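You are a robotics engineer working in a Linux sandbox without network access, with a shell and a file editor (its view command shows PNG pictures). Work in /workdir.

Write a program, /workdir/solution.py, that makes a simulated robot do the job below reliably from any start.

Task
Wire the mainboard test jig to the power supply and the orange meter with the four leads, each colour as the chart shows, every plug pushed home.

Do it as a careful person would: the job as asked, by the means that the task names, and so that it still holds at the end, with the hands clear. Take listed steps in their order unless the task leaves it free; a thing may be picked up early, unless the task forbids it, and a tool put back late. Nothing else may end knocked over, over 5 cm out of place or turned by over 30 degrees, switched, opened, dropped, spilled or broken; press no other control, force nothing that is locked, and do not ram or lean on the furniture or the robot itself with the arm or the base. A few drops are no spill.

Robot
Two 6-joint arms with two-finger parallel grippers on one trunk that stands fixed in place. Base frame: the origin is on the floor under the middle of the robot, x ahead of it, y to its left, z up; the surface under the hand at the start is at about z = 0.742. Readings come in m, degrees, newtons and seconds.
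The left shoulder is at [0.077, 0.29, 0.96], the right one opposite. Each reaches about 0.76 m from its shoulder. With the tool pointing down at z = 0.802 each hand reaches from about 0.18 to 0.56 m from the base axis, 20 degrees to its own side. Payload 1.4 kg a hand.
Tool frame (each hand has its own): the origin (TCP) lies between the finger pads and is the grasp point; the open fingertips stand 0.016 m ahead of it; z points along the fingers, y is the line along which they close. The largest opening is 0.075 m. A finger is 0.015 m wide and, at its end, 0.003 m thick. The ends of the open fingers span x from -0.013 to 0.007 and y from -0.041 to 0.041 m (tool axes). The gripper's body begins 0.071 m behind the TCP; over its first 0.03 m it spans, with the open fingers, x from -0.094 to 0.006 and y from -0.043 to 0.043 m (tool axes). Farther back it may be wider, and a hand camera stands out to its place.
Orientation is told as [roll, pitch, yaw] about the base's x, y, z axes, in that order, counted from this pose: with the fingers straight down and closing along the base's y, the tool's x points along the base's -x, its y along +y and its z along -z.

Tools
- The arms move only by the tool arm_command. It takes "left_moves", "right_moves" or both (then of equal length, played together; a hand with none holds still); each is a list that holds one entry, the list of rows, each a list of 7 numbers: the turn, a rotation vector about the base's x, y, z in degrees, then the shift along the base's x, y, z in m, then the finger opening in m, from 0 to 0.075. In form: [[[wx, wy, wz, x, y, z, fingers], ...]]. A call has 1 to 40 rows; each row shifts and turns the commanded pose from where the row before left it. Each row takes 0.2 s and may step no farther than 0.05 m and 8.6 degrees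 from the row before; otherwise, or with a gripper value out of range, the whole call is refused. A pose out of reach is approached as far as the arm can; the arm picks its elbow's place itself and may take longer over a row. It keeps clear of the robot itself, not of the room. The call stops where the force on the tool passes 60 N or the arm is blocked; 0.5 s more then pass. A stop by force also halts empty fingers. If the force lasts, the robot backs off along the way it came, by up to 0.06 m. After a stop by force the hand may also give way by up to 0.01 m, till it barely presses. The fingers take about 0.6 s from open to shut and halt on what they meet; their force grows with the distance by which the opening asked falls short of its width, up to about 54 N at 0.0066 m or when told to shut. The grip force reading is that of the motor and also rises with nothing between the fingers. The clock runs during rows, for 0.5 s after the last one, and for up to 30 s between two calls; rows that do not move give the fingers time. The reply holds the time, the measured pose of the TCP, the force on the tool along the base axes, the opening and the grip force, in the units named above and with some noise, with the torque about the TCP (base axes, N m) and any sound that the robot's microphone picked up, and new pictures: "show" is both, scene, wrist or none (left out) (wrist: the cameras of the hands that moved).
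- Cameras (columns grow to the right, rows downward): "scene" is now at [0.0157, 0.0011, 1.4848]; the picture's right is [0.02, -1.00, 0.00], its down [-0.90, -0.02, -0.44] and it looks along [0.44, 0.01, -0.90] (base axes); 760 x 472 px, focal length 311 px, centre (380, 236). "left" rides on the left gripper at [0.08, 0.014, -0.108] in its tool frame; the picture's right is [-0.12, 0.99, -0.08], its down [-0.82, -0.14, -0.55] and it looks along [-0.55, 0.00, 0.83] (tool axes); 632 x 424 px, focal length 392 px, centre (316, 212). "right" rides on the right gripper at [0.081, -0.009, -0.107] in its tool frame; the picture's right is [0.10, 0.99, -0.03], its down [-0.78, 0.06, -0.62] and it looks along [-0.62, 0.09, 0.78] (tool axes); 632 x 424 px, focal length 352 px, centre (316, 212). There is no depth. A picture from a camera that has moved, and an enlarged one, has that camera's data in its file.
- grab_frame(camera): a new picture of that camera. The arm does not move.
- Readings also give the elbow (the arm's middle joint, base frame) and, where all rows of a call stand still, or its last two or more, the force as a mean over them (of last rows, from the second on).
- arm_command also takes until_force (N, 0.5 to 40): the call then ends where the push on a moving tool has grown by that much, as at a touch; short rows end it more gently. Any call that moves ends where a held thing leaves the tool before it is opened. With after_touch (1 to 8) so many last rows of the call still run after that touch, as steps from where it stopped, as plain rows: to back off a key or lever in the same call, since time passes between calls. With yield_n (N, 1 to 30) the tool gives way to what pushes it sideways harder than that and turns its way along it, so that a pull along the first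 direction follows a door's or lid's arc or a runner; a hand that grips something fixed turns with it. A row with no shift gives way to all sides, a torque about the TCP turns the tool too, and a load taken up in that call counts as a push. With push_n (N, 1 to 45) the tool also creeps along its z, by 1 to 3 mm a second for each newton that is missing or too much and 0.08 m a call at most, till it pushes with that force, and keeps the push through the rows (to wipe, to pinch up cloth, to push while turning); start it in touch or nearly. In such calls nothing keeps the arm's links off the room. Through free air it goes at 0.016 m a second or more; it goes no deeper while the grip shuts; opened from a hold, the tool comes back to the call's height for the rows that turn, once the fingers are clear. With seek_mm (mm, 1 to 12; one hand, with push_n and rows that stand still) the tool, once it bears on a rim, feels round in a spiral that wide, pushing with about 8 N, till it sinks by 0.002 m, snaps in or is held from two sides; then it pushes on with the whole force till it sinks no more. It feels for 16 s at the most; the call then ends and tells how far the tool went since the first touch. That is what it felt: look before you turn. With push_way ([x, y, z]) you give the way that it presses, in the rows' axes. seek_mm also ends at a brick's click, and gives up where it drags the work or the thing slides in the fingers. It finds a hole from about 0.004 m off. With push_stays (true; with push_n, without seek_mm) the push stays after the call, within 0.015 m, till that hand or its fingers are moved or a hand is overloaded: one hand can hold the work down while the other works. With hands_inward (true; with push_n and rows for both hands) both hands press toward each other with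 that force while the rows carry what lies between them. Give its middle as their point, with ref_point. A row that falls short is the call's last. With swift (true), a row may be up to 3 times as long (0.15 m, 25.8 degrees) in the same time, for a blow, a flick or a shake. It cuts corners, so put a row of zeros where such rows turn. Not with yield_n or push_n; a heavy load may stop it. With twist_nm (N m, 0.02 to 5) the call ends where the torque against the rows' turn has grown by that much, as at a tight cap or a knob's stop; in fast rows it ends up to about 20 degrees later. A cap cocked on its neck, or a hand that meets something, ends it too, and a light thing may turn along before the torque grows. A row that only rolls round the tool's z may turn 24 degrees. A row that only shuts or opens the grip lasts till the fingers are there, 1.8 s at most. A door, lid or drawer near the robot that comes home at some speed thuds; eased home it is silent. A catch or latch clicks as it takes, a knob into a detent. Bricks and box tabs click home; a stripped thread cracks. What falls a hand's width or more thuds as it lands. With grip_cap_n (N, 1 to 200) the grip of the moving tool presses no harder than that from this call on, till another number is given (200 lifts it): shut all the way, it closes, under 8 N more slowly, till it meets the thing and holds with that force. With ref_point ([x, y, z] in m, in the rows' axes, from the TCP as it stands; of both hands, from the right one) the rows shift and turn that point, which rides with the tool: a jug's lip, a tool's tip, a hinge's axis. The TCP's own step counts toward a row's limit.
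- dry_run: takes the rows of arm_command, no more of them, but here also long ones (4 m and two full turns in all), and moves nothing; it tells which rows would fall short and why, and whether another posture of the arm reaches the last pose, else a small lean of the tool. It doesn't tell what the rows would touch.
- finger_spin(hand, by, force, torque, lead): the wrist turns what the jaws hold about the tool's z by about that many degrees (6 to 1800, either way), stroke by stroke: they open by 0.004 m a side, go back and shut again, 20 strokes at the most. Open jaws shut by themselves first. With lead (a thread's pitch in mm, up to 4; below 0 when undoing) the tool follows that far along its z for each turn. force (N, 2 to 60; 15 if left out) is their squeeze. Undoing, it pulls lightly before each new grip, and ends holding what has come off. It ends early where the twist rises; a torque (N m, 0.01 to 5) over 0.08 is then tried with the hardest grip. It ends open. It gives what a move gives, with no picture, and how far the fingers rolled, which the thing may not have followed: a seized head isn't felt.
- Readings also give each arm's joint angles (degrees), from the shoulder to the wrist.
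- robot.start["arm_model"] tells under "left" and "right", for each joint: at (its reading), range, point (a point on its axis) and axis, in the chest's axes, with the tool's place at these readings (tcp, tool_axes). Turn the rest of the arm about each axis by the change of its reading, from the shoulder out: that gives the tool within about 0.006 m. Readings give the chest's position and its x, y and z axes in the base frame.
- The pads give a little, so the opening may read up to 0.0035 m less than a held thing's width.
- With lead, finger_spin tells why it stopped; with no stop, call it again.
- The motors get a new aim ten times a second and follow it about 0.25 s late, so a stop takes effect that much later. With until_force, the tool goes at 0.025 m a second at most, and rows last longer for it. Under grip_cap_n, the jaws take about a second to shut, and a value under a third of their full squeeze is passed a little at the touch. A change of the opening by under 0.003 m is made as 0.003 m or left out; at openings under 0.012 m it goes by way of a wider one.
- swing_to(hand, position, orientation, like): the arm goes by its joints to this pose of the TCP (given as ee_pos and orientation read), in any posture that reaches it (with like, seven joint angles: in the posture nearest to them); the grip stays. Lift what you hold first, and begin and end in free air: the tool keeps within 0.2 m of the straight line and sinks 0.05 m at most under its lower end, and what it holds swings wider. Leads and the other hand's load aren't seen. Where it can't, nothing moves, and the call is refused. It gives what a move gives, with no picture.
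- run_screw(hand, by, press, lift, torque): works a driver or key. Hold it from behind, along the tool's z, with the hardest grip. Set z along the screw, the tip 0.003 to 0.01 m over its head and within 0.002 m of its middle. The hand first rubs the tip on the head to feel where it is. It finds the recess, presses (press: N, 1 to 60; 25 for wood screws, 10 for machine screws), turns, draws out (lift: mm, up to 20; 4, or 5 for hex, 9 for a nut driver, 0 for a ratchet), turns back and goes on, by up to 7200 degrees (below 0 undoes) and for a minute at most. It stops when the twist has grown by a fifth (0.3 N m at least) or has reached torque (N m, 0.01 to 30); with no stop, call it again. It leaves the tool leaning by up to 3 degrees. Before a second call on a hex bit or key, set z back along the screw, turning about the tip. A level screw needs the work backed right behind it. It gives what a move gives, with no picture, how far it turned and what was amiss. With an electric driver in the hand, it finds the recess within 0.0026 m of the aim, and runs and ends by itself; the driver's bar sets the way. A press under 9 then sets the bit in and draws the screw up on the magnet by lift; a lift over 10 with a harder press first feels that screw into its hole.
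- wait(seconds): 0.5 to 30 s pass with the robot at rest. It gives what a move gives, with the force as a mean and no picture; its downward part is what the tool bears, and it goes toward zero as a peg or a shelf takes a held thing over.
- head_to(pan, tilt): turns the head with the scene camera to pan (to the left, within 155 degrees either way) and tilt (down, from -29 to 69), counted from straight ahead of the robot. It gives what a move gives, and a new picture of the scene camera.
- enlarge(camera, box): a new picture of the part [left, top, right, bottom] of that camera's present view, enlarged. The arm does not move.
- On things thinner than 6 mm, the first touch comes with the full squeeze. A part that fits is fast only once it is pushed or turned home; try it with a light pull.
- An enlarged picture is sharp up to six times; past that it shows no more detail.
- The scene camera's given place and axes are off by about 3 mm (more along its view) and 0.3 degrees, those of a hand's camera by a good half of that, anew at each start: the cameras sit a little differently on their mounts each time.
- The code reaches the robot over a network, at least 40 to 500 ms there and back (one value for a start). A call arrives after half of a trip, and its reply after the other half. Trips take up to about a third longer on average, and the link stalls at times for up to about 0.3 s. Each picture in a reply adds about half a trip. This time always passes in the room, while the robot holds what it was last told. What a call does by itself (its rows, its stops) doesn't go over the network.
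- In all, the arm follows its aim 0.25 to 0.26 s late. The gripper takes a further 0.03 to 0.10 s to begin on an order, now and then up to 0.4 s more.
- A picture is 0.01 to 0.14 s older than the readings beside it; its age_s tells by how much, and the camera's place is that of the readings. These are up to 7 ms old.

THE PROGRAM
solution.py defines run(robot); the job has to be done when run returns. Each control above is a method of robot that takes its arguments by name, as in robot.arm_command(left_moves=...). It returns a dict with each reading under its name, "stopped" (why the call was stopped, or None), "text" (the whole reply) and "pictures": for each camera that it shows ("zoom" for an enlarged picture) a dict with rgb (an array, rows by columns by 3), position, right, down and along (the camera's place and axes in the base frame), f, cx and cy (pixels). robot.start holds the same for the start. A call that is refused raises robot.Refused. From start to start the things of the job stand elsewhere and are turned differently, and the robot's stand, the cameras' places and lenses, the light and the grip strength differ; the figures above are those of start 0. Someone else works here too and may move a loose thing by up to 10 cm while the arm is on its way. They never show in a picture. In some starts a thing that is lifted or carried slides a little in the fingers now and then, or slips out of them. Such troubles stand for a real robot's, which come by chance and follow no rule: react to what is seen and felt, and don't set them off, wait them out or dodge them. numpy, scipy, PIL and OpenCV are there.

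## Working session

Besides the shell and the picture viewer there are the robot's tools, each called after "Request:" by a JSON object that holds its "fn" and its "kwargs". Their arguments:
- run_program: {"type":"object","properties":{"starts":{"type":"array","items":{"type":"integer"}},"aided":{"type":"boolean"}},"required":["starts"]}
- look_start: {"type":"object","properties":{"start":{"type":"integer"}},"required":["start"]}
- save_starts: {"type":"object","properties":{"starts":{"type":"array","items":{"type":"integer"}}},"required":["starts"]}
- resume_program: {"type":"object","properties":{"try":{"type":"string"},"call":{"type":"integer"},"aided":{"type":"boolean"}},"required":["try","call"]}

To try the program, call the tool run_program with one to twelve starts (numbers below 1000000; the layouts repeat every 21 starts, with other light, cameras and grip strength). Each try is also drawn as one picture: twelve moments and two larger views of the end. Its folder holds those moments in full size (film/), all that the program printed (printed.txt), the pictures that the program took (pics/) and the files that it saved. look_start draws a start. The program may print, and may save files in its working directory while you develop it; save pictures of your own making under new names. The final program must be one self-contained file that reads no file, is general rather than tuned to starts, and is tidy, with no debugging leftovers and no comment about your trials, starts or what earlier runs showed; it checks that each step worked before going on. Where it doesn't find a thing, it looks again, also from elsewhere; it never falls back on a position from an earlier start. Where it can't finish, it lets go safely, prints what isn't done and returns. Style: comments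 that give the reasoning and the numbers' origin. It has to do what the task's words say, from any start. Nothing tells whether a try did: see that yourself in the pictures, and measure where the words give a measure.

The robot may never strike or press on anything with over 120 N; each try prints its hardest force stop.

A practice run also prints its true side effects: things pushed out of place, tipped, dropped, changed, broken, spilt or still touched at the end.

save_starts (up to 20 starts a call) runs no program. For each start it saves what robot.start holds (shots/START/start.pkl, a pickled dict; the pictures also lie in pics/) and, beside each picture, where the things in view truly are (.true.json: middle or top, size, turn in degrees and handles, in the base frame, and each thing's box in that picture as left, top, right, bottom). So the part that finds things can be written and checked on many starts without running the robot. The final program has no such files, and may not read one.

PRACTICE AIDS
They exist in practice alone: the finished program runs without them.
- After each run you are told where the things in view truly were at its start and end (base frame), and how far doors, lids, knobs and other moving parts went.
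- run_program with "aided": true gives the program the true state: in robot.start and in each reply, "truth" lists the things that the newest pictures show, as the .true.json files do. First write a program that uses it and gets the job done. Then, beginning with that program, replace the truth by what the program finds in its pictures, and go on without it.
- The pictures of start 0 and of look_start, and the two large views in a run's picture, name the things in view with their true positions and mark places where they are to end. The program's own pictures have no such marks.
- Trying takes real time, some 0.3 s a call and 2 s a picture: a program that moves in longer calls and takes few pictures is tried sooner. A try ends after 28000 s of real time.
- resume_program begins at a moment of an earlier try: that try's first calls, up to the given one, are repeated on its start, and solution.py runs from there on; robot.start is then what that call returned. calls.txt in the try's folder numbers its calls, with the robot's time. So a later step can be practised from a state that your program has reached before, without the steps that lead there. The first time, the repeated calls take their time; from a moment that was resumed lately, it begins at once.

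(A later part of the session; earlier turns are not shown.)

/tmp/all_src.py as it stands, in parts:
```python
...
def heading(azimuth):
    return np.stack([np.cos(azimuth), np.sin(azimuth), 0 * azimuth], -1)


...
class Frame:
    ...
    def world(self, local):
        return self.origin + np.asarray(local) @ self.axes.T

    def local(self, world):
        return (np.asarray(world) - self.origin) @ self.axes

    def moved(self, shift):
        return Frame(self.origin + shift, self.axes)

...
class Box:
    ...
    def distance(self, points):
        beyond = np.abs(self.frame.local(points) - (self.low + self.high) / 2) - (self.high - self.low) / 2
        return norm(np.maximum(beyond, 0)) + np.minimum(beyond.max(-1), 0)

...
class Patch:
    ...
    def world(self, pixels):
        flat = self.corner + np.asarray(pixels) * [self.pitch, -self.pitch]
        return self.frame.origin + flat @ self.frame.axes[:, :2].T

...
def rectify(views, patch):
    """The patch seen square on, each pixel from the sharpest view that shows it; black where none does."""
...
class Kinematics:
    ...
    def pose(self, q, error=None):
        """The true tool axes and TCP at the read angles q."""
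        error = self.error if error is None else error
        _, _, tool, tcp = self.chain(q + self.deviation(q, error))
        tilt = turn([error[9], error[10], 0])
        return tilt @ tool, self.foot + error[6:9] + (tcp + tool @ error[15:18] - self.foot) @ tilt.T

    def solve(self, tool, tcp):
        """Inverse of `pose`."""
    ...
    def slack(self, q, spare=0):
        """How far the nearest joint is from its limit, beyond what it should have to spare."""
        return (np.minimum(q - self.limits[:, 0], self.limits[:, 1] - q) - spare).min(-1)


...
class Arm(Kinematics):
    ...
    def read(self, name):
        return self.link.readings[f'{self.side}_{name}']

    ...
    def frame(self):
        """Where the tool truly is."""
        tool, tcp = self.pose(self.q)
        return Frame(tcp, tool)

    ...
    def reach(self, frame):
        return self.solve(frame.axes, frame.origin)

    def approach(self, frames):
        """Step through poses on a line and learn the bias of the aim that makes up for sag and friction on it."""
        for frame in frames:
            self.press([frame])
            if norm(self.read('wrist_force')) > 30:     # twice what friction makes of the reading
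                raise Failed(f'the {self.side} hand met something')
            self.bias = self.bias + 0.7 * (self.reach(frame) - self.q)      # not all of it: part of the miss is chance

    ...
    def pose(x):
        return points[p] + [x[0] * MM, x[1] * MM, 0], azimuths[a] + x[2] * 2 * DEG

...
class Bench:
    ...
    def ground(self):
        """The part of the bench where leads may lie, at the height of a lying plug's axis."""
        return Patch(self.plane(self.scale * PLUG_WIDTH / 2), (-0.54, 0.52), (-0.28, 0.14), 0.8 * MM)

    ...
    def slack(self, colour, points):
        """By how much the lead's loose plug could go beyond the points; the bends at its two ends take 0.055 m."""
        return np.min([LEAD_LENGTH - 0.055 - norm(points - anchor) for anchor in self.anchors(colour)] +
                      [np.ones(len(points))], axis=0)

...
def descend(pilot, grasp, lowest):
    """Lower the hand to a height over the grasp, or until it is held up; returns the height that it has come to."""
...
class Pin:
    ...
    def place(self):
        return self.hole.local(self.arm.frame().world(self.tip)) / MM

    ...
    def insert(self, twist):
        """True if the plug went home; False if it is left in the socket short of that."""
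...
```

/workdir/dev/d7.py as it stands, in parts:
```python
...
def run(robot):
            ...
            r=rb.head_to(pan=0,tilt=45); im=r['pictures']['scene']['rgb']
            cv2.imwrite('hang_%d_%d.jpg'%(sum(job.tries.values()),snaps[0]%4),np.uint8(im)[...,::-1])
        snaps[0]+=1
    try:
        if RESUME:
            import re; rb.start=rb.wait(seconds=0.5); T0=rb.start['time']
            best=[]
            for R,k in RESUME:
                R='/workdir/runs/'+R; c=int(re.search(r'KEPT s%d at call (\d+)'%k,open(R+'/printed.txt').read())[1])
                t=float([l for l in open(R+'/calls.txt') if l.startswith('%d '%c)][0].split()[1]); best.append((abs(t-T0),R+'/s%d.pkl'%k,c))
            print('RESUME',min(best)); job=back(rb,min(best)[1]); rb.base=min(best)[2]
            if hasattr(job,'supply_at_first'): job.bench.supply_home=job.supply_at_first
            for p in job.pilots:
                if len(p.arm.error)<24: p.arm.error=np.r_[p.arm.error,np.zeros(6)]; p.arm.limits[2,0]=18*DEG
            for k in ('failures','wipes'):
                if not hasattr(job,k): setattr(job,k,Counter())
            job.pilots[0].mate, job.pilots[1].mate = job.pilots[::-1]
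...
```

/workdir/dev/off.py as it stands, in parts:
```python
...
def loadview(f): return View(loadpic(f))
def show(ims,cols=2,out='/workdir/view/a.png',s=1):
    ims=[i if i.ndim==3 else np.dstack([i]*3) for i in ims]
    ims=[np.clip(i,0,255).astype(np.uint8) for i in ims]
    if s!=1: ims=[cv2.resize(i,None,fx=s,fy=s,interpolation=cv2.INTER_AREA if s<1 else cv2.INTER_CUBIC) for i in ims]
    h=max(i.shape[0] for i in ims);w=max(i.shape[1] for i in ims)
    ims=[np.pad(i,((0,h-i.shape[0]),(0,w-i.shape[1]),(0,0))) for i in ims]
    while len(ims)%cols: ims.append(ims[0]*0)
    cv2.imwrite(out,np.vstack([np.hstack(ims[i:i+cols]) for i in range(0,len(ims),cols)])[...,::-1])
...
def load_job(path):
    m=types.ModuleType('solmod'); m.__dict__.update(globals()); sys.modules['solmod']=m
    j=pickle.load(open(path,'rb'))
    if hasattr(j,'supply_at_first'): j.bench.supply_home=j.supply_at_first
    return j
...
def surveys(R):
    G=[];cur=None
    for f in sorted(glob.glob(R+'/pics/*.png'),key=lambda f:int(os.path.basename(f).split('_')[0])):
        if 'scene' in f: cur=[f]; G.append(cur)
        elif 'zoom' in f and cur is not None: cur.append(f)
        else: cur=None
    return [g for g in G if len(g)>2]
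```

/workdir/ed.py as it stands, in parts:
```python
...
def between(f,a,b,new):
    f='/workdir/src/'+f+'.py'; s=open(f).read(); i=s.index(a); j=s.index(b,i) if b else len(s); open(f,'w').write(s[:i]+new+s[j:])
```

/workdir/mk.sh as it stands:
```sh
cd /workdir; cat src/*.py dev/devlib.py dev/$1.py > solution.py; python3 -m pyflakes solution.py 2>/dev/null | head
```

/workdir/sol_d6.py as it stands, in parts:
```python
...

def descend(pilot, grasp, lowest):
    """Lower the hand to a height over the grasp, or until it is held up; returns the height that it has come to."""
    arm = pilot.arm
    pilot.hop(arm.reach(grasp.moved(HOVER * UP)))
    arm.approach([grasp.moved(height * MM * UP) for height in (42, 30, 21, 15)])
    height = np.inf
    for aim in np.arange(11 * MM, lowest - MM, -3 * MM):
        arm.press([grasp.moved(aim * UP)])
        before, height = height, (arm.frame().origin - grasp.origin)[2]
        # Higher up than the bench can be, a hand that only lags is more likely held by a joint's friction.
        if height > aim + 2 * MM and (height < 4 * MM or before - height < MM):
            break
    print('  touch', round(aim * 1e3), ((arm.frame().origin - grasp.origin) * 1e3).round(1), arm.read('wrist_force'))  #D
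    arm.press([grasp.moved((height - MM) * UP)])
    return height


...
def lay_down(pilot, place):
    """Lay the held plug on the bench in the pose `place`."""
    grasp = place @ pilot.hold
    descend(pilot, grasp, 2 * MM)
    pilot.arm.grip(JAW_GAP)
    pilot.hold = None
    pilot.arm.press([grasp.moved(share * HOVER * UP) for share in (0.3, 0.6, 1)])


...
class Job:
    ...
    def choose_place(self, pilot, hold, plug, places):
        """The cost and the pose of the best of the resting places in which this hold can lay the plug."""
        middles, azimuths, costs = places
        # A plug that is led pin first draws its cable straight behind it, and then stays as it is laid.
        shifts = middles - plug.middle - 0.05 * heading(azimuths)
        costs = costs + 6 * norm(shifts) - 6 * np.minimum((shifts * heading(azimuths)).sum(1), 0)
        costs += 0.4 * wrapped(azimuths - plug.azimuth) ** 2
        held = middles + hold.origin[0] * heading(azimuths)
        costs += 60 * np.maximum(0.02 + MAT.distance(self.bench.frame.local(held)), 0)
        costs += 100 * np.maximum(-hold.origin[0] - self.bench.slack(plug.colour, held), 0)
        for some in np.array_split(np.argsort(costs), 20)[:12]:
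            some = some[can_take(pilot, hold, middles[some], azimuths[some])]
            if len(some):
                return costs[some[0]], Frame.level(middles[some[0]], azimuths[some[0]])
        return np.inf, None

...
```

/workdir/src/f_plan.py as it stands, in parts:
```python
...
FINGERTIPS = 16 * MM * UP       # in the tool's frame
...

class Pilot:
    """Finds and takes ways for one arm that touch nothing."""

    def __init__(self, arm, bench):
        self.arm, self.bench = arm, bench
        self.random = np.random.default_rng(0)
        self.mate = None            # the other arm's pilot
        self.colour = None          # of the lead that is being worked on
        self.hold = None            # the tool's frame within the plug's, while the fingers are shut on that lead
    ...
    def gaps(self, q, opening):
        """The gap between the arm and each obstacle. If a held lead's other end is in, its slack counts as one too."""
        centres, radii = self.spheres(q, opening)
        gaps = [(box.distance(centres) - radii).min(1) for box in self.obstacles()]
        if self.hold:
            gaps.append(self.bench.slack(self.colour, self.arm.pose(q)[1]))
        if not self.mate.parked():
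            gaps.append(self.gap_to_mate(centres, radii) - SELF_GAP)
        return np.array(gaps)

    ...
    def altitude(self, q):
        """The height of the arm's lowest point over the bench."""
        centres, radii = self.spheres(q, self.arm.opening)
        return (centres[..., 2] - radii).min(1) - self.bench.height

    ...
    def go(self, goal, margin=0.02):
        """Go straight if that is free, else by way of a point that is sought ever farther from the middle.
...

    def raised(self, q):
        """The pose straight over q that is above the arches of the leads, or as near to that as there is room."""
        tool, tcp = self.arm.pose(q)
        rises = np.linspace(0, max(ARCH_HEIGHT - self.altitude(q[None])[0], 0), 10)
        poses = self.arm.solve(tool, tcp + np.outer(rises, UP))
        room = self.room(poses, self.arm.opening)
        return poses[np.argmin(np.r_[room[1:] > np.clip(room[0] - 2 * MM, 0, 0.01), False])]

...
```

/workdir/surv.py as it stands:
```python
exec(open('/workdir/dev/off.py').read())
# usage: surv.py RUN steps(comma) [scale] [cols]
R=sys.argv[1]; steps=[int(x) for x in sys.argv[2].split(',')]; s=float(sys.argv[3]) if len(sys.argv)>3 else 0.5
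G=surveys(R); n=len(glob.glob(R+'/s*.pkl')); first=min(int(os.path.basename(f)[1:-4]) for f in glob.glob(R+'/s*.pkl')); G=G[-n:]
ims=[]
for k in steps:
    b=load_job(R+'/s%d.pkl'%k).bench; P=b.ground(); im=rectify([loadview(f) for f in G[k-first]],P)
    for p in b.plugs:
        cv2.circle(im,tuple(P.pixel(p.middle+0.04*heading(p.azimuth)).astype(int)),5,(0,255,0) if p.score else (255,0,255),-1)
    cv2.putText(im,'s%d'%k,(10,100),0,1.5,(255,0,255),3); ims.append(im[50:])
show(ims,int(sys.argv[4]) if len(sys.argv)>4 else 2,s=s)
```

```bash
cd /workdir && cat > e77.py <<'E'
import sys; sys.path.insert(0,'/workdir'); from ed import *
between('f_plan','    def raised(self, q):',None,'''    def shifted(self, q, shift):
        """The pose that lies so far from q, or as much of the way there as there is room for."""
        tool, tcp = self.arm.pose(q)
        poses = self.arm.solve(tool, tcp + np.outer(np.linspace(0, 1, 10), shift))
        room = self.room(poses, self.arm.opening)
        return poses[np.argmin(np.r_[room[1:] > np.clip(room[0] - 2 * MM, 0, 0.01), False])]

    def hop(self, goal, slant=np.zeros(3)):
        """Go up, over and down: a cable met from above gives way, but one met from the side is dragged along.

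        With a `slant`, the way down begins that far from the goal."""
        for end in (self.arm.q, self.shifted(goal, slant)):
            top = self.shifted(end, max(ARCH_HEIGHT - self.altitude(end[None])[0], 0) * UP)
            if min(np.abs(top - self.arm.q).max(), np.abs(top - goal).max()) > 2 * DEG:
                self.go(top)
        self.go(goal)


''')
sub('f_plan','''            gaps.append(self.bench.slack(self.colour, self.arm.pose(q)[1]))''','''            gaps.append(self.bench.slack(self.colour, self.arm.pose(q)[1]) - loose_end(self.hold))''')
sub('f_plan','''class Pilot:''','''def loose_end(hold):
    """How far behind the plug's middle the fingertips are in that hold."""
    return -hold.world(FINGERTIPS)[0]


class Pilot:''')
sub('i_skill','''def descend(pilot, grasp, lowest):''','''def descend(pilot, grasp, lowest, slant=np.zeros(3)):''')
sub('i_skill','''    pilot.hop(arm.reach(grasp.moved(HOVER * UP)))
    arm.approach([grasp''','''    pilot.hop(arm.reach(grasp.moved(HOVER * UP)), slant)
    arm.approach([grasp''')
sub('i_skill','''    """Lay the held plug on the bench in the pose `place`."""
    grasp = place @ pilot.hold
    descend(pilot, grasp, 2 * MM)''','''    """Lay the held plug on the bench in the pose `place`.

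    One that hangs by its cable would slide off to any side if it were lowered straight down. So the hand comes
    down at a slant, which sets the plug down first and lays the cable out behind it."""
    grasp = place @ pilot.hold
    descend(pilot, grasp, 2 * MM, loose_end(pilot.hold) * place.axes @ [1.3, 0, 1])''')
sub('j_job','''        held = middles + hold.origin[0] * heading(azimuths)
        costs += 60 * np.maximum(0.02 + MAT.distance(self.bench.frame.local(held)), 0)
        costs += 100 * np.maximum(-hold.origin[0] - self.bench.slack(plug.colour, held), 0)
''','''        back = loose_end(hold)
        held = middles - back * heading(azimuths)
        costs += 60 * np.maximum(0.02 + MAT.distance(self.bench.frame.local(held)), 0)
        costs += 100 * np.maximum(back - self.bench.slack(plug.colour, held), 0)
        # A plug that swings round as far as the bench's edge tips over it, and drags its whole lead to the floor.
        costs += 40 * np.maximum(MAT.low[1] + 0.03 + back - self.bench.frame.local(held)[:, 1], 0)
''')
E
python3 e77.py; tail -25 src/f_plan.py; sed -i "1s/.*/RESUME=[('075_start36',5),('075_start36',15),('075_start42',12),('075_start41',5)]/; 2s/.*/STEPS=2/" dev/d7.py; bash mk.sh d7; grep -n "KEPT" runs/075_start42/printed.txt | tr '\n' ' ' | cut -c1-1200; grep KEPT runs/075_start41/printed.txt | sed -n 5,8p
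```

```text
            path = np.vstack([self.leg(start, via, straight), self.leg(via, goal, straight)])
            if (np.abs(np.diff(path, axis=0)).max() < 12 * DEG and      # a longer step means that a joint flips
                    arm.slack(path).min() > min(0, arm.slack(start) - DEG) and
                    self.altitude(path).min() > floor and self.clearance(path, arm.opening).min() > margin):
                return arm.move(path)
        raise Failed(f'no free way was found for the {arm.side} arm')

    def shifted(self, q, shift):
        """The pose that lies so far from q, or as much of the way there as there is room for."""
        tool, tcp = self.arm.pose(q)
        poses = self.arm.solve(tool, tcp + np.outer(np.linspace(0, 1, 10), shift))
        room = self.room(poses, self.arm.opening)
        return poses[np.argmin(np.r_[room[1:] > np.clip(room[0] - 2 * MM, 0, 0.01), False])]

    def hop(self, goal, slant=np.zeros(3)):
        """Go up, over and down: a cable met from above gives way, but one met from the side is dragged along.

        With a `slant`, the way down begins that far from the goal."""
        for end in (self.arm.q, self.shifted(goal, slant)):
            top = self.shifted(end, max(ARCH_HEIGHT - self.altitude(end[None])[0], 0) * UP)
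            if min(np.abs(top - self.arm.q).max(), np.abs(top - goal).max()) > 2 * DEG:
                self.go(top)
        self.go(goal)


4:KEPT s0 at call 98 t 0 cpu 24 45:KEPT s1 at call 161 t 0 cpu 45 89:KEPT s2 at call 230 t 0 cpu 62 134:KEPT s3 at call 300 t 0 cpu 75 142:KEPT s4 at call 337 t 0 cpu 83 150:KEPT s5 at call 374 t 0 cpu 90 158:KEPT s6 at call 411 t 0 cpu 97 166:KEPT s7 at call 448 t 0 cpu 105 208:KEPT s8 at call 522 t 0 cpu 113 215:KEPT s9 at call 559 t 0 cpu 120 248:KEPT s10 at call 621 t 0 cpu 128 261:KEPT s11 at call 642 t 0 cpu 138 275:KEPT s12 at call 666 t 0 cpu 149 283:KEPT s13 at call 703 t 0 cpu 157 291:KEPT s14 at call 740 t 0 cpu 165 299:KEPT s15 at call 777 t 0 cpu 173 369:KEPT s16 at call 887 t 0 cpu 189 376:KEPT s17 at call 911 t 0 cpu 195 389:KEPT s18 at call 935 t 0 cpu 203 402:KEPT s19 at call 959 t 0 cpu 212 415:KEPT s20 at call 982 t 0 cpu 221 422:KEPT s21 at call 1018 t 0 cpu 228 463:KEPT s22 at call 1087 t 0 cpu 233 503:KEPT s23 at call 1156 t 0 cpu 238 854:KEPT s24 at call 1569 t 0 cpu 246 890:KEPT s25 at call 1631 t 0 cpu 250 
KEPT s4 at call 347 t 0 cpu 87
KEPT s5 at call 419 t 0 cpu 95
KEPT s6 at call 457 t 0 cpu 103
KEPT s7 at call 495 t 0 cpu 110
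```

Request:
{"fn": "resume_program", "kwargs": {"try": "075_start36", "call": 764}}

```text
start 36: the program ran to its end; ended at 1321 s after 101 calls; force stops 0; side effects: rig yellow lead a on the floor; picture: runs/077_start36/film.png
truly, at the start (base frame, m): red patch lead middle [0.439, 0.239, 0.744]; red banana plug middle [0.383, 0.47, 0.747], turned 15.0 degrees; red banana plug middle [0.494, 0.008, 0.747], turned 14.0 degrees; yellow patch lead middle [0.377, 0.186, 0.744]; yellow banana plug middle [0.325, 0.406, 0.747], turned 32.0 degrees; yellow banana plug middle [0.466, -0.011, 0.747], turned 55.0 degrees; black patch lead middle [0.401, 0.3, 0.744]; black banana plug middle [0.319, 0.503, 0.747], turned 45.0 degrees; black banana plug middle [0.438, 0.069, 0.747], turned 11.0 degrees; blue patch lead middle [0.371, 0.061, 0.745]; blue banana plug middle [0.323, 0.267, 0.747], turned 48.0 degrees; blue banana plug middle [0.394, -0.153, 0.747], turned 46.0 degrees; small power supply middle [0.509, 0.527, 0.805], turned -96.0 degrees
truly, at the end (base frame, m): red patch lead middle [0.443, 0.37, 0.777]; red banana plug middle [0.52, 0.347, 0.778], turned 101.0 degrees; red banana plug middle [0.432, 0.499, 0.774], turned 82.0 degrees; yellow patch lead middle [0.249, 0.206, 0.023]; black patch lead middle [0.425, 0.42, 0.779]; black banana plug middle [0.533, 0.29, 0.778], turned 150.0 degrees; black banana plug middle [0.439, 0.57, 0.775], turned -96.0 degrees; blue patch lead middle [0.475, 0.233, 0.765]; blue banana plug middle [0.276, 0.26, 0.747], turned -100.0 degrees; blue banana plug middle [0.553, 0.204, 0.778], turned -38.0 degrees
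```

```bash
cd /workdir && grep -v '^    press' runs/077_start36/printed.txt | cut -c1-200; python3 - <<'E'
exec(open('/workdir/dev/off.py').read())
R='runs/077_start36'; G=surveys(R); print(len(G))
b=load_job(R+'/s16.pkl').bench; P=b.ground()
show([rectify([loadview(f) for f in G[k]],P)[50:] for k in (0,3)],2,s=0.7)
E
```

```text
RESUME (1.2000000000000455, '/workdir/runs/075_start36/s15.pkl', 764)
   task meter COM [ 0.1  -0.27] -158 crowd 0 -1.0
   task meter V [-0.54  0.14] -77 crowd 0 3.0
meter COM blue [ 0.1  -0.27] None
  stage left 7.1 0.128 [ 0.13  -0.351 -0.066 -0.208] -151 162
  touch -1 [-0.1  0.2  1. ] [-2.0, 2.1, 6.2]
  grip 0.0016 [ 1.4 -0.5  1.3] [-2.7, 0.9, 2.1]
  touch 2 [0.6 0.8 2.5] [-1.8, -0.5, 1.3]
Looking again: the yellow lead was not found.
Looking again: the yellow lead was not found.
KEPT s16 at call 815 t 0 cpu 15
   task meter COM [-0.02 -0.27] -178 crowd 8 -0.2
   task meter V [-0.54  0.14] -77 crowd 0 3.0
meter COM blue [-0.02 -0.27] None
  stage left 6.19 0.138 [-0.048 -0.348 -0.069 -0.201] 177 162
  touch -4 [ 0.4 -0.8 -0. ] [-0.8, 1.7, 16.3]
  grip 0.0009 [ 1.  -1.8  0.3] [0.1, -0.4, 8.6]
  touch 2 [-2.9  1.8  4.9] [-2.1, 1.8, 7.3]
Looking again: the yellow lead was not found.
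Looking again: the yellow lead was not found.
KEPT s17 at call 865 t 0 cpu 27
Not done: jig TEST has no plug; meter COM has no plug; meter V has no plug.
                                                                                                                                                                                                        
6
```

View /workdir/view/a.png

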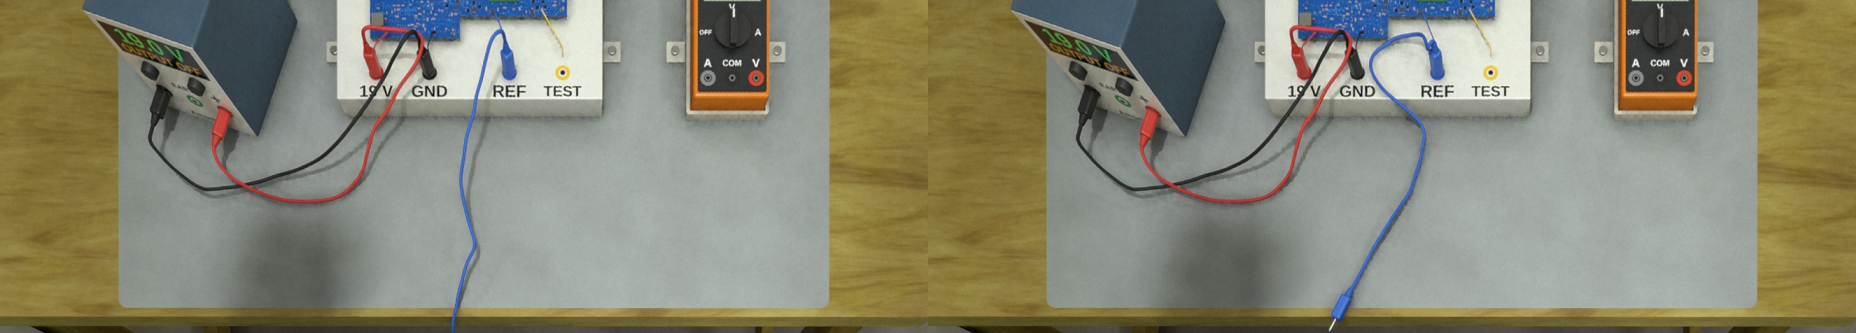

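```bash
cd /workdir && grep -v '^    press\|^    rolls\|^    shove\|dangle' runs/075_start42/printed.txt | cut -c1-200 | sed -n 28,200p
```

```text
  ring blue 0.86 [-0.1  0.3  0. ] [-0.1  0.3 -0. ]
  [218] heard snap stopped None
KEPT s2 at call 230 t 0 cpu 62
   task jig 19 V [ 0.11 -0.04] 284 crowd 0 4.3
   task jig 19 V [-0.33 -0.06] 59 crowd 0 3.7
   task jig TEST [ 0.34 -0.07] 269 crowd 0 3.2
   task jig TEST [-0.09 -0.04] 75 crowd 0 4.6
jig TEST yellow [ 0.34 -0.07] ('right', 0.2, array([-0.64,  0.  ,  0.77]))
  touch -1 [-1.1 -0.9  1.5] [-2.2, 0.5, 5.2]
  grip 0.0108 [-1.4 -1.2  1.9] [-1.6, -0.7, 3.1]
  [245] heard thud stopped None
  ring plain 0.48 [19.6  3.2  0. ] [18.4  4.5  4.2]
  ring yellow 0.46 [-1.2  1.4  0. ] [-1.   1.2 -0.6]
  [288] heard snap stopped None
KEPT s3 at call 300 t 0 cpu 75
   task jig 19 V [ 0.24 -0.16] 176 crowd 204 5.2
   task jig 19 V [-0.13 -0.1 ] 88 crowd 136 8.0
jig 19 V red [ 0.24 -0.16] None
  stage right 7.15 0.088 [ 0.293 -0.127  0.191 -0.073] -119 -44
  touch -1 [-0.2 -1.   2. ] [-2.5, 0.0, 7.8]
  grip 0.002 [ 0.9 -1.   2.3] [0.1, -0.4, 5.9]
  touch 2 [-0.6  0.4  2.7] [-1.1, -1.8, 7.6]
KEPT s4 at call 337 t 0 cpu 83
   task jig 19 V [ 0.22 -0.1 ] 2 crowd 8 2.8
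   task jig 19 V [-0.11 -0.1 ] 98 crowd 100 7.5
jig 19 V red [ 0.22 -0.1 ] None
  stage right 3.57 0 [ 0.218 -0.1    0.188 -0.077] 2 -38
  touch -1 [0.2 0.3 2.2] [0.1, -0.2, 12.2]
  grip 0.0106 [ 0.2 -0.5  2.4] [-1.8, 0.5, 6.9]
  touch 2 [-0.5  0.7  2.6] [0.8, -1.1, 2.0]
KEPT s5 at call 374 t 0 cpu 90
   task jig 19 V [ 0.19 -0.08] 8 crowd 16 3.6
   task jig 19 V [-0.11 -0.1 ] 98 crowd 100 8.0
jig 19 V red [ 0.19 -0.08] None
  stage right 4.11 0 [ 0.188 -0.08   0.14  -0.081] 8 -32
  touch -1 [-1.4 -0.1  2.1] [-1.1, -0.3, 7.3]
  grip 0.0108 [-1.1 -1.1  2.4] [-1.5, -0.1, 3.2]
  touch 2 [0.3 0.  2.2] [-1.9, -1.8, 4.5]
KEPT s6 at call 411 t 0 cpu 97
   task jig 19 V [ 0.14 -0.09] 25 crowd 12 3.9
   task jig 19 V [-0.11 -0.1 ] 98 crowd 104 8.5
jig 19 V red [ 0.14 -0.09] None
  stage right 3.61 0 [ 0.138 -0.086  0.18  -0.089] 25 -55
  touch -1 [0.6 0.5 1.7] [-2.8, -1.5, 9.5]
  grip 0.0108 [ 0.9 -0.5  2.2] [-1.3, -0.8, 6.4]
  touch 2 [-0.6 -0.1  2.7] [0.1, 0.1, 0.4]
KEPT s7 at call 448 t 0 cpu 105
   task jig 19 V [ 0.18 -0.09] 2 crowd 0 4.0
   task jig 19 V [-0.11 -0.1 ] 98 crowd 100 9.0
jig 19 V red [ 0.18 -0.09] ('left', 0.1, array([-0.64,  0.  ,  0.77]))
  touch -1 [0.1 1.3 1. ] [-0.8, -0.7, 3.3]
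  grip 0.0106 [ 0.4 -0.3  0.7] [-2.8, 4.4, 3.2]
  ring red 0.89 [-1.1  3.1  0. ] [-1.1  3.1  0.1]
  [505] heard None stopped stopped in row 5 (left hand): the arm was blocked; the commanded pose is now the measured one
Easing off: stopped in row 5 (left hand): the arm was blocked; the commanded pose is now the measured one.
jig 19 V: the plug fell out of the socket.
KEPT s8 at call 522 t 0 cpu 113
   task jig 19 V [-0.33 -0.19] 88 crowd 0 3.5
jig 19 V red [-0.33 -0.19] None
  stage left 7.13 0.062 [-0.326 -0.201 -0.111 -0.08 ] 103 28
  touch -1 [-0.4  1.1  3.1] [-0.8, -2.4, 23.9]
  grip 0.0016 [0.2 0.3 3.4] [1.2, -2.0, 10.3]
  touch 2 [0.4 0.4 2.4] [-1.2, 2.4, 4.7]
KEPT s9 at call 559 t 0 cpu 120
   task jig 19 V [-0.13 -0.08] 39 crowd 72 5.4
jig 19 V red [-0.13 -0.08] ('left', 0.0, array([0.87, 0.  , 0.48]))
  touch -4 [ 0.1  1.  -0.6] [-3.2, 1.1, 6.6]
  grip 0.0108 [ 1.2  0.5 -0.3] [-0.1, 1.0, 1.9]
  ring red 0.71 [-1.7  0.2  0. ] [-0.4 -0.2 -0.7]
  [610] heard snap stopped None
KEPT s10 at call 621 t 0 cpu 128
   task supply - [-0.24 -0.15] 88 crowd 0 2.4
   task supply + [-0.29 -0.12] 168 crowd 4 0.1
supply + red [-0.29 -0.12] None
  rake
  shove left 0.0029115559864524524 [0.8033 0.5862 0.1056] [ 0.0907  0.0549 -0.9944]
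  [632] heard None stopped stopped in row 2 (left hand): the arm was blocked (hand on something outside); the commanded pose is now the measured one
supply +: stopped in row 2 (left hand): the arm was blocked (hand on something outside); the commanded pose is now the measured one.
KEPT s11 at call 642 t 0 cpu 138
   task supply - [-0.24 -0.15] 88 crowd 0 2.4
   task supply + [-0.29 -0.12] 167 crowd 0 1.5
supply + red [-0.29 -0.12] None
  rake
  shove left 0.0030543412433613987 [0.528  0.8413 0.1159] [ 0.0223  0.1226 -0.9922]
KEPT s12 at call 666 t 0 cpu 149
   task supply - [-0.24 -0.15] 88 crowd 0 2.4
   task supply + [-0.3  -0.09] 149 crowd 4 -1.9
supply + red [-0.3  -0.09] None
  stage left 11.0 0.187 [-0.321 -0.065 -0.119 -0.197] 94 129
  touch -1 [1.  3.5 1.8] [-0.3, -2.3, 5.6]
  grip 0.0016 [1.  3.4 2. ] [-2.7, 0.2, 3.2]
  touch 2 [0.6 1.2 2.7] [-3.3, 3.9, 0.8]
KEPT s13 at call 703 t 0 cpu 157
   task supply - [-0.24 -0.15] 88 crowd 0 2.4
   task supply + [-0.12 -0.11] 159 crowd 0 4.5
supply - black [-0.24 -0.15] None
  stage left 4.49 0 [-0.237 -0.155 -0.04  -0.193] 88 -172
  touch -1 [0.2 1.2 1.6] [-1.5, -2.8, 8.9]
  grip 0.0108 [-2.2  1.3  2. ] [0.4, -1.0, 1.2]
  touch 2 [ 0.2 -0.3  3. ] [-2.3, 2.0, 1.5]
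KEPT s14 at call 740 t 0 cpu 165
   task supply - [-0.03 -0.21] -139 crowd 0 3.0
   task supply + [-0.12 -0.11] 159 crowd 124 7.5
supply - black [-0.03 -0.21] None
  stage right 3.62 0.071 [-0.014 -0.223  0.073 -0.187] -137 -139
  touch -1 [-0.3 -0.8  2.7] [0.6, 0.1, 9.0]
  grip 0.0016 [-0.8 -0.1  2.8] [-1.0, -2.1, 4.0]
  touch 2 [-0.9 -1.   2.7] [-1.6, -2.3, 4.1]
KEPT s15 at call 777 t 0 cpu 173
   task supply - [ 0.04 -0.18] 255 crowd 0 3.8
   task supply + [-0.13 -0.11] 165 crowd 4 4.5
supply - black [ 0.04 -0.18] ('right', 0.0, array([0.96, 0.  , 0.29]))
  touch -1 [ 0.4 -0.3  2.1] [-0.3, 0.1, 4.8]
  grip 0.0108 [-0.4  0.2  2.1] [-1.6, -2.5, 4.4]
  ring plain 0.83 [ 0.  -0.2  1. ] [0.4 0.3 0.6]
    gap 0.029931557212994196 -0.8958979203989443 [ 12.  32.  78.  67.  25. -66.] [-0.0242  0.0896  0.125 ]
    brace True
  [847] heard None stopped stopped in row 6 (right hand): the force on the tool passed its limit at 70 N (the readings are from after the stop); the commanded pose is now the measured one
Easing off: stopped in row 6 (right hand): the force on the tool passed its limit at 70 N (the readings are from after the stop); the commanded pose is now the measured one.
  [855] heard None stopped stopped in row 6 (right hand): the force on the tool passed its limit at 61 N (the readings are from after the stop); the commanded pose is now the measured one
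Easing off: stopped in row 6 (right hand): the force on the tool passed its limit at 61 N (the readings are from after the stop); the commanded pose is now the measured one.
    gap 0.030305442189907487 -0.8430374884044969 [ 11.  30.  84.  56.  30. -81.] [-0.0106  0.1117  0.125 ]
    brace True
  [872] heard snap stopped None
KEPT s16 at call 887 t 0 cpu 189
   task supply + [-0.18 -0.11] 202 crowd 0 5.5
supply + red [-0.18 -0.11] None
  stage right 11.44 0.038 [-0.196 -0.108 -0.057 -0.138] 177 162
  touch -1 [1.5 0.6 2.4] [-2.1, -6.0, 4.0]
  grip 0.0 [1.9 0.6 3.8] [1.0, 2.5, 0.6]
supply +: the fingers stayed 0.0 mm apart and did not get the red lead.
KEPT s17 at call 911 t 0 cpu 195
   task supply + [-0.19 -0.11] 173 crowd 0 7.1
supply + red [-0.19 -0.11] None
  rake
  shove left 0.003005194631818498 [-0.9959  0.0448  0.0792] [-0.0797 -0.0091 -0.9968]
KEPT s18 at call 935 t 0 cpu 203
   task supply + [-0.16 -0.12] 212 crowd 0 6.4
supply + red [-0.16 -0.12] None
  rake
  shove left 0.0030359840156711187 [ 0.5582 -0.825   0.0887] [ 0.0467 -0.0755 -0.9961]
KEPT s19 at call 959 t 0 cpu 212
   task supply + [-0.19 -0.12] 183 crowd 0 7.1
supply + red [-0.19 -0.12] None
  rake
  shove left 0.002947913876171045 [ 0.4706 -0.88    0.0641] [ 0.0309 -0.0561 -0.9979]
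KEPT s20 at call 982 t 0 cpu 221
   task supply + [-0.2  -0.12] 167 crowd 0 8.0
supply + red [-0.2  -0.12] None
  stage right 7.46 0.127 [-0.222 -0.023 -0.09  -0.159] 67 147
  touch -1 [-0.  -0.1  1.3] [0.5, -0.1, 6.8]
  grip 0.0016 [-0.   0.   1.5] [-1.5, -1.5, 4.2]
  touch 2 [0.5 1.  3.2] [0.2, -0.4, 2.2]
KEPT s21 at call 1018 t 0 cpu 228
   task meter COM [ 0.24 -0.17] 269 crowd 0 2.0
   task meter V [ 0.35 -0.18] 243 crowd 0 3.0
meter COM blue [ 0.24 -0.17] ('right', 0.0, array([0.87, 0.  , 0.48]))
  touch -1 [-0.6 -0.5  1.4] [-1.5, 0.3, 4.4]
  grip 0.0108 [-0.8 -0.8  1.5] [-2.5, -0.6, 1.7]
  ring plain 0.67 [1.9 1.3 0. ] [0.3 1.2 0.8]
  [1075] heard snap stopped None
KEPT s22 at call 1087 t 0 cpu 233
   task meter V [ 0.35 -0.18] 242 crowd 0 5.5
meter V yellow [ 0.35 -0.18] ('right', 0.1, array([0.87, 0.  , 0.48]))
  touch -1 [-0.8 -0.1  1.6] [-1.1, 2.5, 7.4]
  grip 0.0106 [-1.   0.3  1.8] [0.8, 1.6, 4.7]
  ring red 0.84 [1.1 1.2 0. ] [0.1 1.  0.6]
  [1144] heard snap stopped None
KEPT s23 at call 1156 t 0 cpu 238
   task supply + [-0.01 -0.15] 287 crowd 0 6.5
supply + red [-0.01 -0.15] ('right', 0.0, array([0.92, 0.  , 0.39]))
  touch -4 [-0.6 -0.7  0.6] [-1.6, -0.3, 8.8]
  grip 0.0108 [-2.3 -1.6  1.2] [-2.7, -3.9, 3.4]
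```

```bash
cd /workdir && cat > e78.py <<'E'
import sys; sys.path.insert(0,'/workdir'); from ed import *
sub('j_job','''        # A plug that swings round as far as the bench's edge tips over it, and drags its whole lead to the floor.
        costs += 40 * np.maximum(MAT.low[1] + 0.03 + back - self.bench.frame.local(held)[:, 1], 0)
''','''        # A plug that tips over the bench's edge drags its lead to the floor. It may stray by half of the loose end.
        foremost = self.bench.frame.local(middles + back / 2 * heading(azimuths))[:, 1] - back / 2
        costs += 60 * np.maximum(MAT.low[1] + 0.04 - foremost, 0)
''')
E
python3 e78.py; bash mk.sh d7; python3 surv.py runs/075_start42 0,2,3,7,8,9,10,12,13,16,19,21 0.55 3
```

```text
(no output)
```

View /workdir/view/a.png

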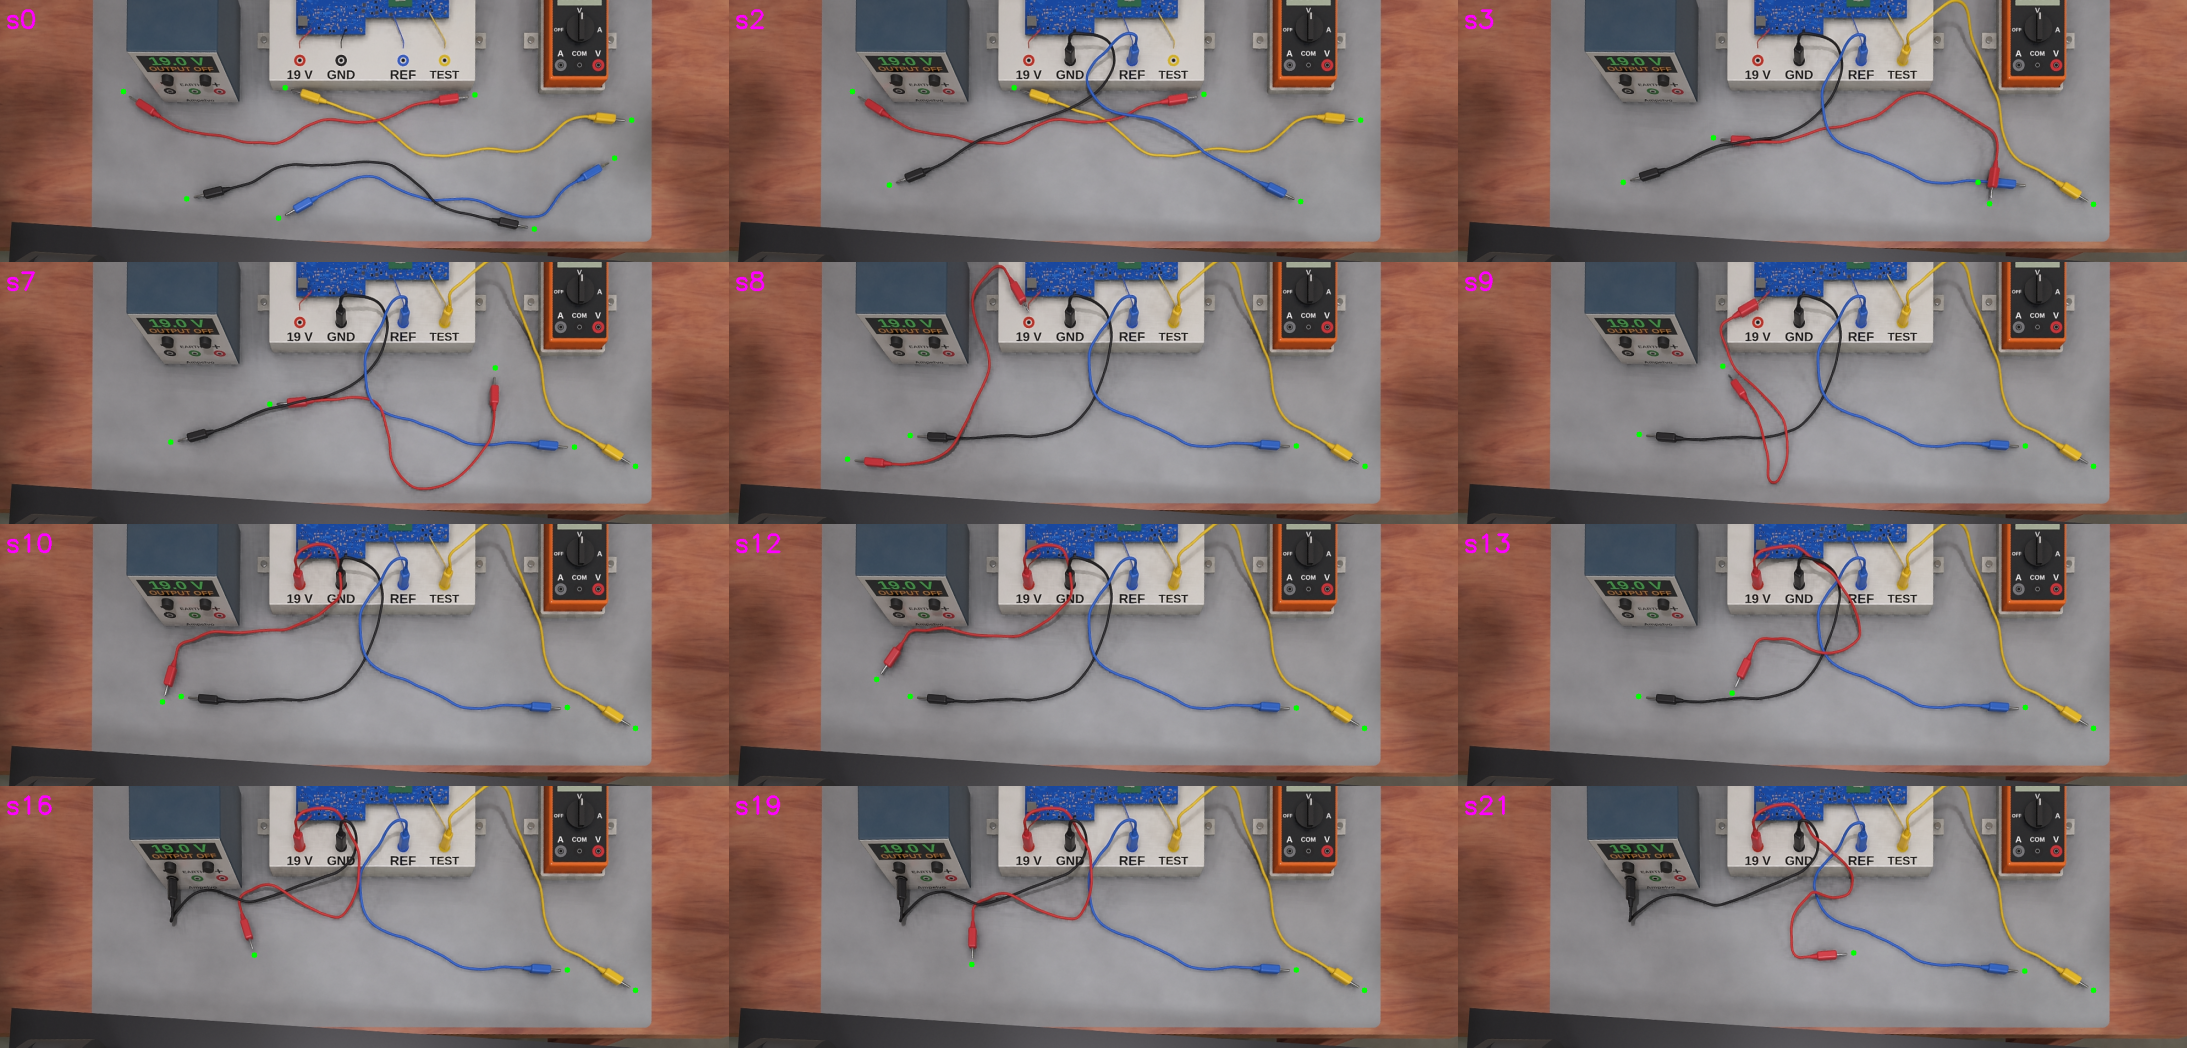

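Request:
{"fn": "resume_program", "kwargs": {"try": "075_start36", "call": 764}}

```text
start 36: the program ran to its end; ended at 1376 s after 132 calls; force stops 0; side effects: rig yellow lead a on the floor; picture: runs/078_start36/film.png
truly, at the start (base frame, m): red patch lead middle [0.439, 0.239, 0.744]; red banana plug middle [0.383, 0.47, 0.747], turned 15.0 degrees; red banana plug middle [0.494, 0.008, 0.747], turned 14.0 degrees; yellow patch lead middle [0.377, 0.186, 0.744]; yellow banana plug middle [0.325, 0.406, 0.747], turned 32.0 degrees; yellow banana plug middle [0.466, -0.011, 0.747], turned 55.0 degrees; black patch lead middle [0.401, 0.3, 0.744]; black banana plug middle [0.319, 0.503, 0.747], turned 45.0 degrees; black banana plug middle [0.438, 0.069, 0.747], turned 11.0 degrees; blue patch lead middle [0.371, 0.061, 0.745]; blue banana plug middle [0.323, 0.267, 0.747], turned 48.0 degrees; blue banana plug middle [0.394, -0.153, 0.747], turned 46.0 degrees; small power supply middle [0.509, 0.527, 0.805], turned -96.0 degrees
truly, at the end (base frame, m): red patch lead middle [0.443, 0.37, 0.777]; red banana plug middle [0.52, 0.347, 0.778], turned 101.0 degrees; red banana plug middle [0.432, 0.499, 0.774], turned 82.0 degrees; black patch lead middle [0.425, 0.42, 0.779]; black banana plug middle [0.533, 0.29, 0.778], turned 150.0 degrees; black banana plug middle [0.439, 0.57, 0.775], turned -96.0 degrees; blue patch lead middle [0.611, 0.046, 0.816]; blue banana plug middle [0.599, -0.038, 0.783], turned 67.0 degrees; blue banana plug middle [0.553, 0.204, 0.778], turned -36.0 degrees
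```

```bash
cd /workdir && grep -v '^    press' runs/078_start36/printed.txt | cut -c1-200 | head -20; ls runs/075_start49 | grep -v '^s[0-9]' ; for s in 47 49; do echo == $s; grep -n "^jig TEST" -A60 runs/075_start$s/printed.txt | awk '/KEPT/{if(seen) exit} /snap/{seen=1} {print}' | grep -v dangle | tail -32 | cut -c1-150; grep heard runs/075_start$s/printed.txt | tr '\n' ' '; done
```

```text
RESUME (1.2000000000000455, '/workdir/runs/075_start36/s15.pkl', 764)
   task meter COM [ 0.1  -0.27] -158 crowd 0 -1.0
   task meter V [-0.54  0.14] -77 crowd 0 3.0
meter COM blue [ 0.1  -0.27] None
  stage left 7.04 0.128 [ 0.13  -0.351  0.109 -0.158] -151 82
  touch -4 [ 0.  -0.4  0.4] [0.0, 0.2, 9.7]
  grip 0.0016 [ 1.  -1.4  1. ] [2.7, -1.2, 6.4]
  [784] heard None stopped stopped in row 3 (left hand): the arm was blocked; the commanded pose is now the measured one
meter COM: stopped in row 3 (left hand): the arm was blocked; the commanded pose is now the measured one.
  touch 2 [-0.3  0.9  2.3] [-1.1, -0.4, 1.6]
Looking again: the yellow lead was not found.
Looking again: the yellow lead was not found.
KEPT s16 at call 821 t 0 cpu 14
   task meter COM [-0.01 -0.15] 114 crowd 4 1.6
   task meter V [-0.54  0.14] -104 crowd 0 3.0
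meter COM blue [-0.01 -0.15] ('left', 0.3, array([0.87, 0.  , 0.48]))
  touch -4 [ 0.2  0.7 -1.5] [-2.5, 1.9, 5.2]
  grip 0.0108 [ 1.3  0.2 -0.9] [-2.0, 1.4, 1.7]
  ring plain 0.38 [-4.2 19.4  0. ] [ 1.3 18.1 -4. ]
  ring plain 0.72 [  4.7 -19.2   0. ] [ -4.5 -10.5   7.1]
calls.txt
film
film.png
hang_2_0.jpg
hang_3_0.jpg
hang_4_0.jpg
hang_5_0.jpg
log.pkl
pics
printed.txt
solution.py
== 47
77-    press [-1.   0.1 -3. ] 2.5 0 [-0.1  0.  -5. ] [-6.  0. -3.]
78-    press [-1.   0.1 -1.6] 2.5 0 [-0.2  0.3 -4. ] [-6. -0. -6.]
79-    press [-0.2  0.3 -4. ] 4 0 [-0.1  1.3 -4.4] [-3.  0. -1.]
80-    press [-2.5  0.1 -1.6] 0 0 [-3.9  0.1 -1.2] [3. 0. 3.]
81-    press [-1.   0.1 -1.6] 2.5 0 [-0.1  0.6 -3.4] [-4.  0. -0.]
82-    press [-1.  -0.1 -0.2] 2.5 0 [ 0.2  0.3 -3. ] [-4. -1. -2.]
83-    press [-1.  -0.2  1.2] 2.5 0 [ 0.4 -0.  -2.3] [-1.  1. -2.]
84-    press [-1.  -0.2  2.6] 2.5 0 [ 1.4 -0.1 -1.5] [-2. -1. -3.]
85-    press [ 1.4 -0.1 -1.5] 4 0 [ 2.4  0.1 -2.1] [-0. -1.  2.]
86-    rolls -8.0 6.0
87-    press [ 2.4  0.1 -2.1] 5 0 [ 3.6  1.4 -2.6] [-2. -0.  3.]
88-    press [ 3.6  0.1 -2.1] 6.2 0 [ 5.2  1.3 -2.7] [-5. -1.  2.]
89-    press [ 5.2  0.1 -2.1] 7.1 0 [ 8.2  1.2 -3.3] [-5. -0.  3.]
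90-    press [ 8.2  0.1 -2.1] 7.1 0 [10.6  0.7 -3.1] [-6. -0.  3.]
91-    press [10.6  0.1 -2.1] 7.1 0 [11.4  0.2 -2.8] [-8. -0. -2.]
92-    press [11.4  0.1 -2.1] 8.3 0 [12.5  0.7 -3.5] [-8. -0.  3.]
93-    press [12.5  0.1 -2.1] 10 0 [14.1  1.1 -4.7] [-10.  -0.   0.]
94-    press [14.1  0.1 -2.1] 11.6 0 [16.6  0.5 -4.9] [-14.  -1.  -5.]
95-    press [16.6  0.1 -2.1] 12.3 0 [18.2 -0.9 -4.8] [-20.  -0.  -8.]
96-    press [18.2  0.1 -2.1] 13.8 0 [20.5 -0.7 -5.5] [-25.  -1. -10.]
97-    press [20.5  0.1 -2.1] 13.3 1.5 [24.  -0.4 -6.9] [-25.  -0. -12.]
98-    press [24.   0.1 -2.1] 11.2 3.1 [23.8 -0.2 -6.2] [-27.  -1. -12.]
99-    press [23.8  0.1 -2.1] 12.1 5.5 [25.2  0.4 -7.3] [-27.  -0. -13.]
100-    press [25.2  0.1 -2.1] 15.4 6.7 [28.4 -0.3 -9.5] [-38.  -1. -19.]
101-    press [18.8 -0.3 -4.2] 1.5 0 [11.9 -1.5 -0.2] [-3.  1. -0.]
102-    rolls -20.0 20.0
103-    press [11.  -0.6 -0.9] 5 0 [13.   1.  -1.9] [-5. -0.  2.]
104-    press [13.  -0.6 -0.9] 6.2 0 [14.4  0.1 -2.5] [-9.  1.  0.]
105-    press [14.4 -0.6 -0.9] 7.2 0 [15.6  0.1 -2.5] [-13.  -0.  -6.]
106-  [241] heard snap stopped None
107-    press [15.6 -0.6 -0.9] 8.5 0 [16.7 -0.3 -2.5] [-14.  -0.  -7.]
108-    press [13.1 -0.3 -0.5] 1.5 0 [12.7 -1.5  0.3] [-8. -0. -9.]
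  [155] heard snap stopped None   [241] heard snap stopped None   [268] heard thud stopped None   [314] heard snap stopped None   [379] heard snap stopped None   [444] heard snap stopped None   [547] heard snap stopped None   [657] heard snap stopped None   [729] heard snap stopped None == 49
162-    press [  0.6   0.  -10. ] 2.5 0 [ 0.4  0.7 -9.9] [ 0. -1.  2.]
163-    press [ 0.6  0.  -8.6] 2.5 0 [ 0.8  0.7 -9.7] [-4. -1. -4.]
164-    press [ 0.6 -0.  -7.2] 2.5 0 [ 1.  -0.6 -9.1] [-6. -0. -0.]
165-    press [ 0.6  0.1 -5.8] 2.5 0 [ 0.9 -0.7 -7.6] [-6. -1. -4.]
166-    press [ 0.6  0.3 -4.4] 2.5 0 [ 1.1 -0.7 -5.4] [-6.  0. -4.]
167-    press [ 0.6  0.6 -3. ] 2.5 0 [ 1.3  0.3 -2.6] [-6. -0. -6.]
168-    press [ 1.3  0.3 -2.6] 4 0 [ 1.2  1.5 -1.7] [-2. -1.  2.]
169-    press [-0.9  0.6 -3. ] 0 0 [-1.7 -0.3 -2.4] [4. 0. 1.]
170-    press [ 0.6  0.6 -3. ] 2.5 0 [ 1.1 -0.3 -4.1] [-5. -1. -3.]
171-    press [ 0.6  0.7 -1.6] 2.5 0 [ 1.1 -0.1 -2.7] [-7. -1. -4.]
172-    press [ 0.6  0.8 -0.2] 2.5 0 [ 0.9  0.  -0.9] [-6. -2. -5.]
173-    press [0.6 0.8 1.2] 2.5 0 [1.2 0.8 0.3] [-7. -0. -4.]
174-    press [0.6 0.5 2.6] 2.5 0 [1.5 0.7 2.1] [-4. -2. -2.]
175-    press [0.6 0.2 4. ] 2.5 0 [2.3 0.3 2.7] [-2. -1. -2.]
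176-    press [0.6 0.2 5.4] 2.5 0 [2.5 0.3 3. ] [-2. -1. -2.]
177-    press [0.6 0.1 6.8] 2.5 0 [4.1 0.1 3.5] [-5.  1. -3.]
178-    press [0.6 0.1 8.2] 2.5 0 [ 4.9 -0.4  3.7] [-7.  1. -7.]
179-    press [ 4.9 -0.4  3.7] 4 0 [6.9 0.9 2.9] [-6. -1. -0.]
180-    rolls -8.0 6.0
181-    press [6.9 0.9 2.9] 5 0 [8.1 1.3 2.4] [-0. -1.  5.]
182-    press [8.1 0.9 2.9] 6.2 0 [9.3 1.2 2.2] [-1. -1.  5.]
183-    press [9.3 0.9 2.9] 7.4 0 [11.2  1.6  1.9] [-5. -2. -0.]
184-    press [11.2  0.9  2.9] 8.2 0 [12.7  1.1  1.7] [-9. -2. -2.]
185-    press [12.7  0.9  2.9] 9.3 0 [14.9  1.1  0.6] [-14.  -2.  -5.]
186-    press [14.9  0.9  2.9] 10 0 [16.9  0.5  0.6] [-22.  -1. -12.]
187-    press [16.9  0.9  2.9] 8.3 2.2 [17.5  1.3  0.3] [-19.  -1. -10.]
188-    press [17.5  0.9  2.9] 10.6 2.3 [19.5  0.9  0.1] [-21.  -1. -12.]
189-    press [19.5  0.9  2.9] 11.8 3.1 [22.3  1.2 -1.3] [-23.  -1. -13.]
190-    press [22.3  0.9  2.9] 11.3 4.2 [26.1  0.8 -2.4] [-26.  -2. -15.]
191-  [402] heard snap stopped None
192-    press [26.1  0.9  2.9] 7.8 6.8 [26.7 -0.3 -1.6] [-31.  -1. -20.]
193-    press [20.1 -0.3  2. ] 1.5 0 [15.8 -1.3  4.5] [-10.  -1. -15.]
  [188] heard snap stopped None   [262] heard snap stopped None   [324] heard snap stopped None   [402] heard snap stopped None   [465] heard snap stopped None   [529] heard snap stopped None   [605] heard snap stopped None   [1138] heard snap stopped None 
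```

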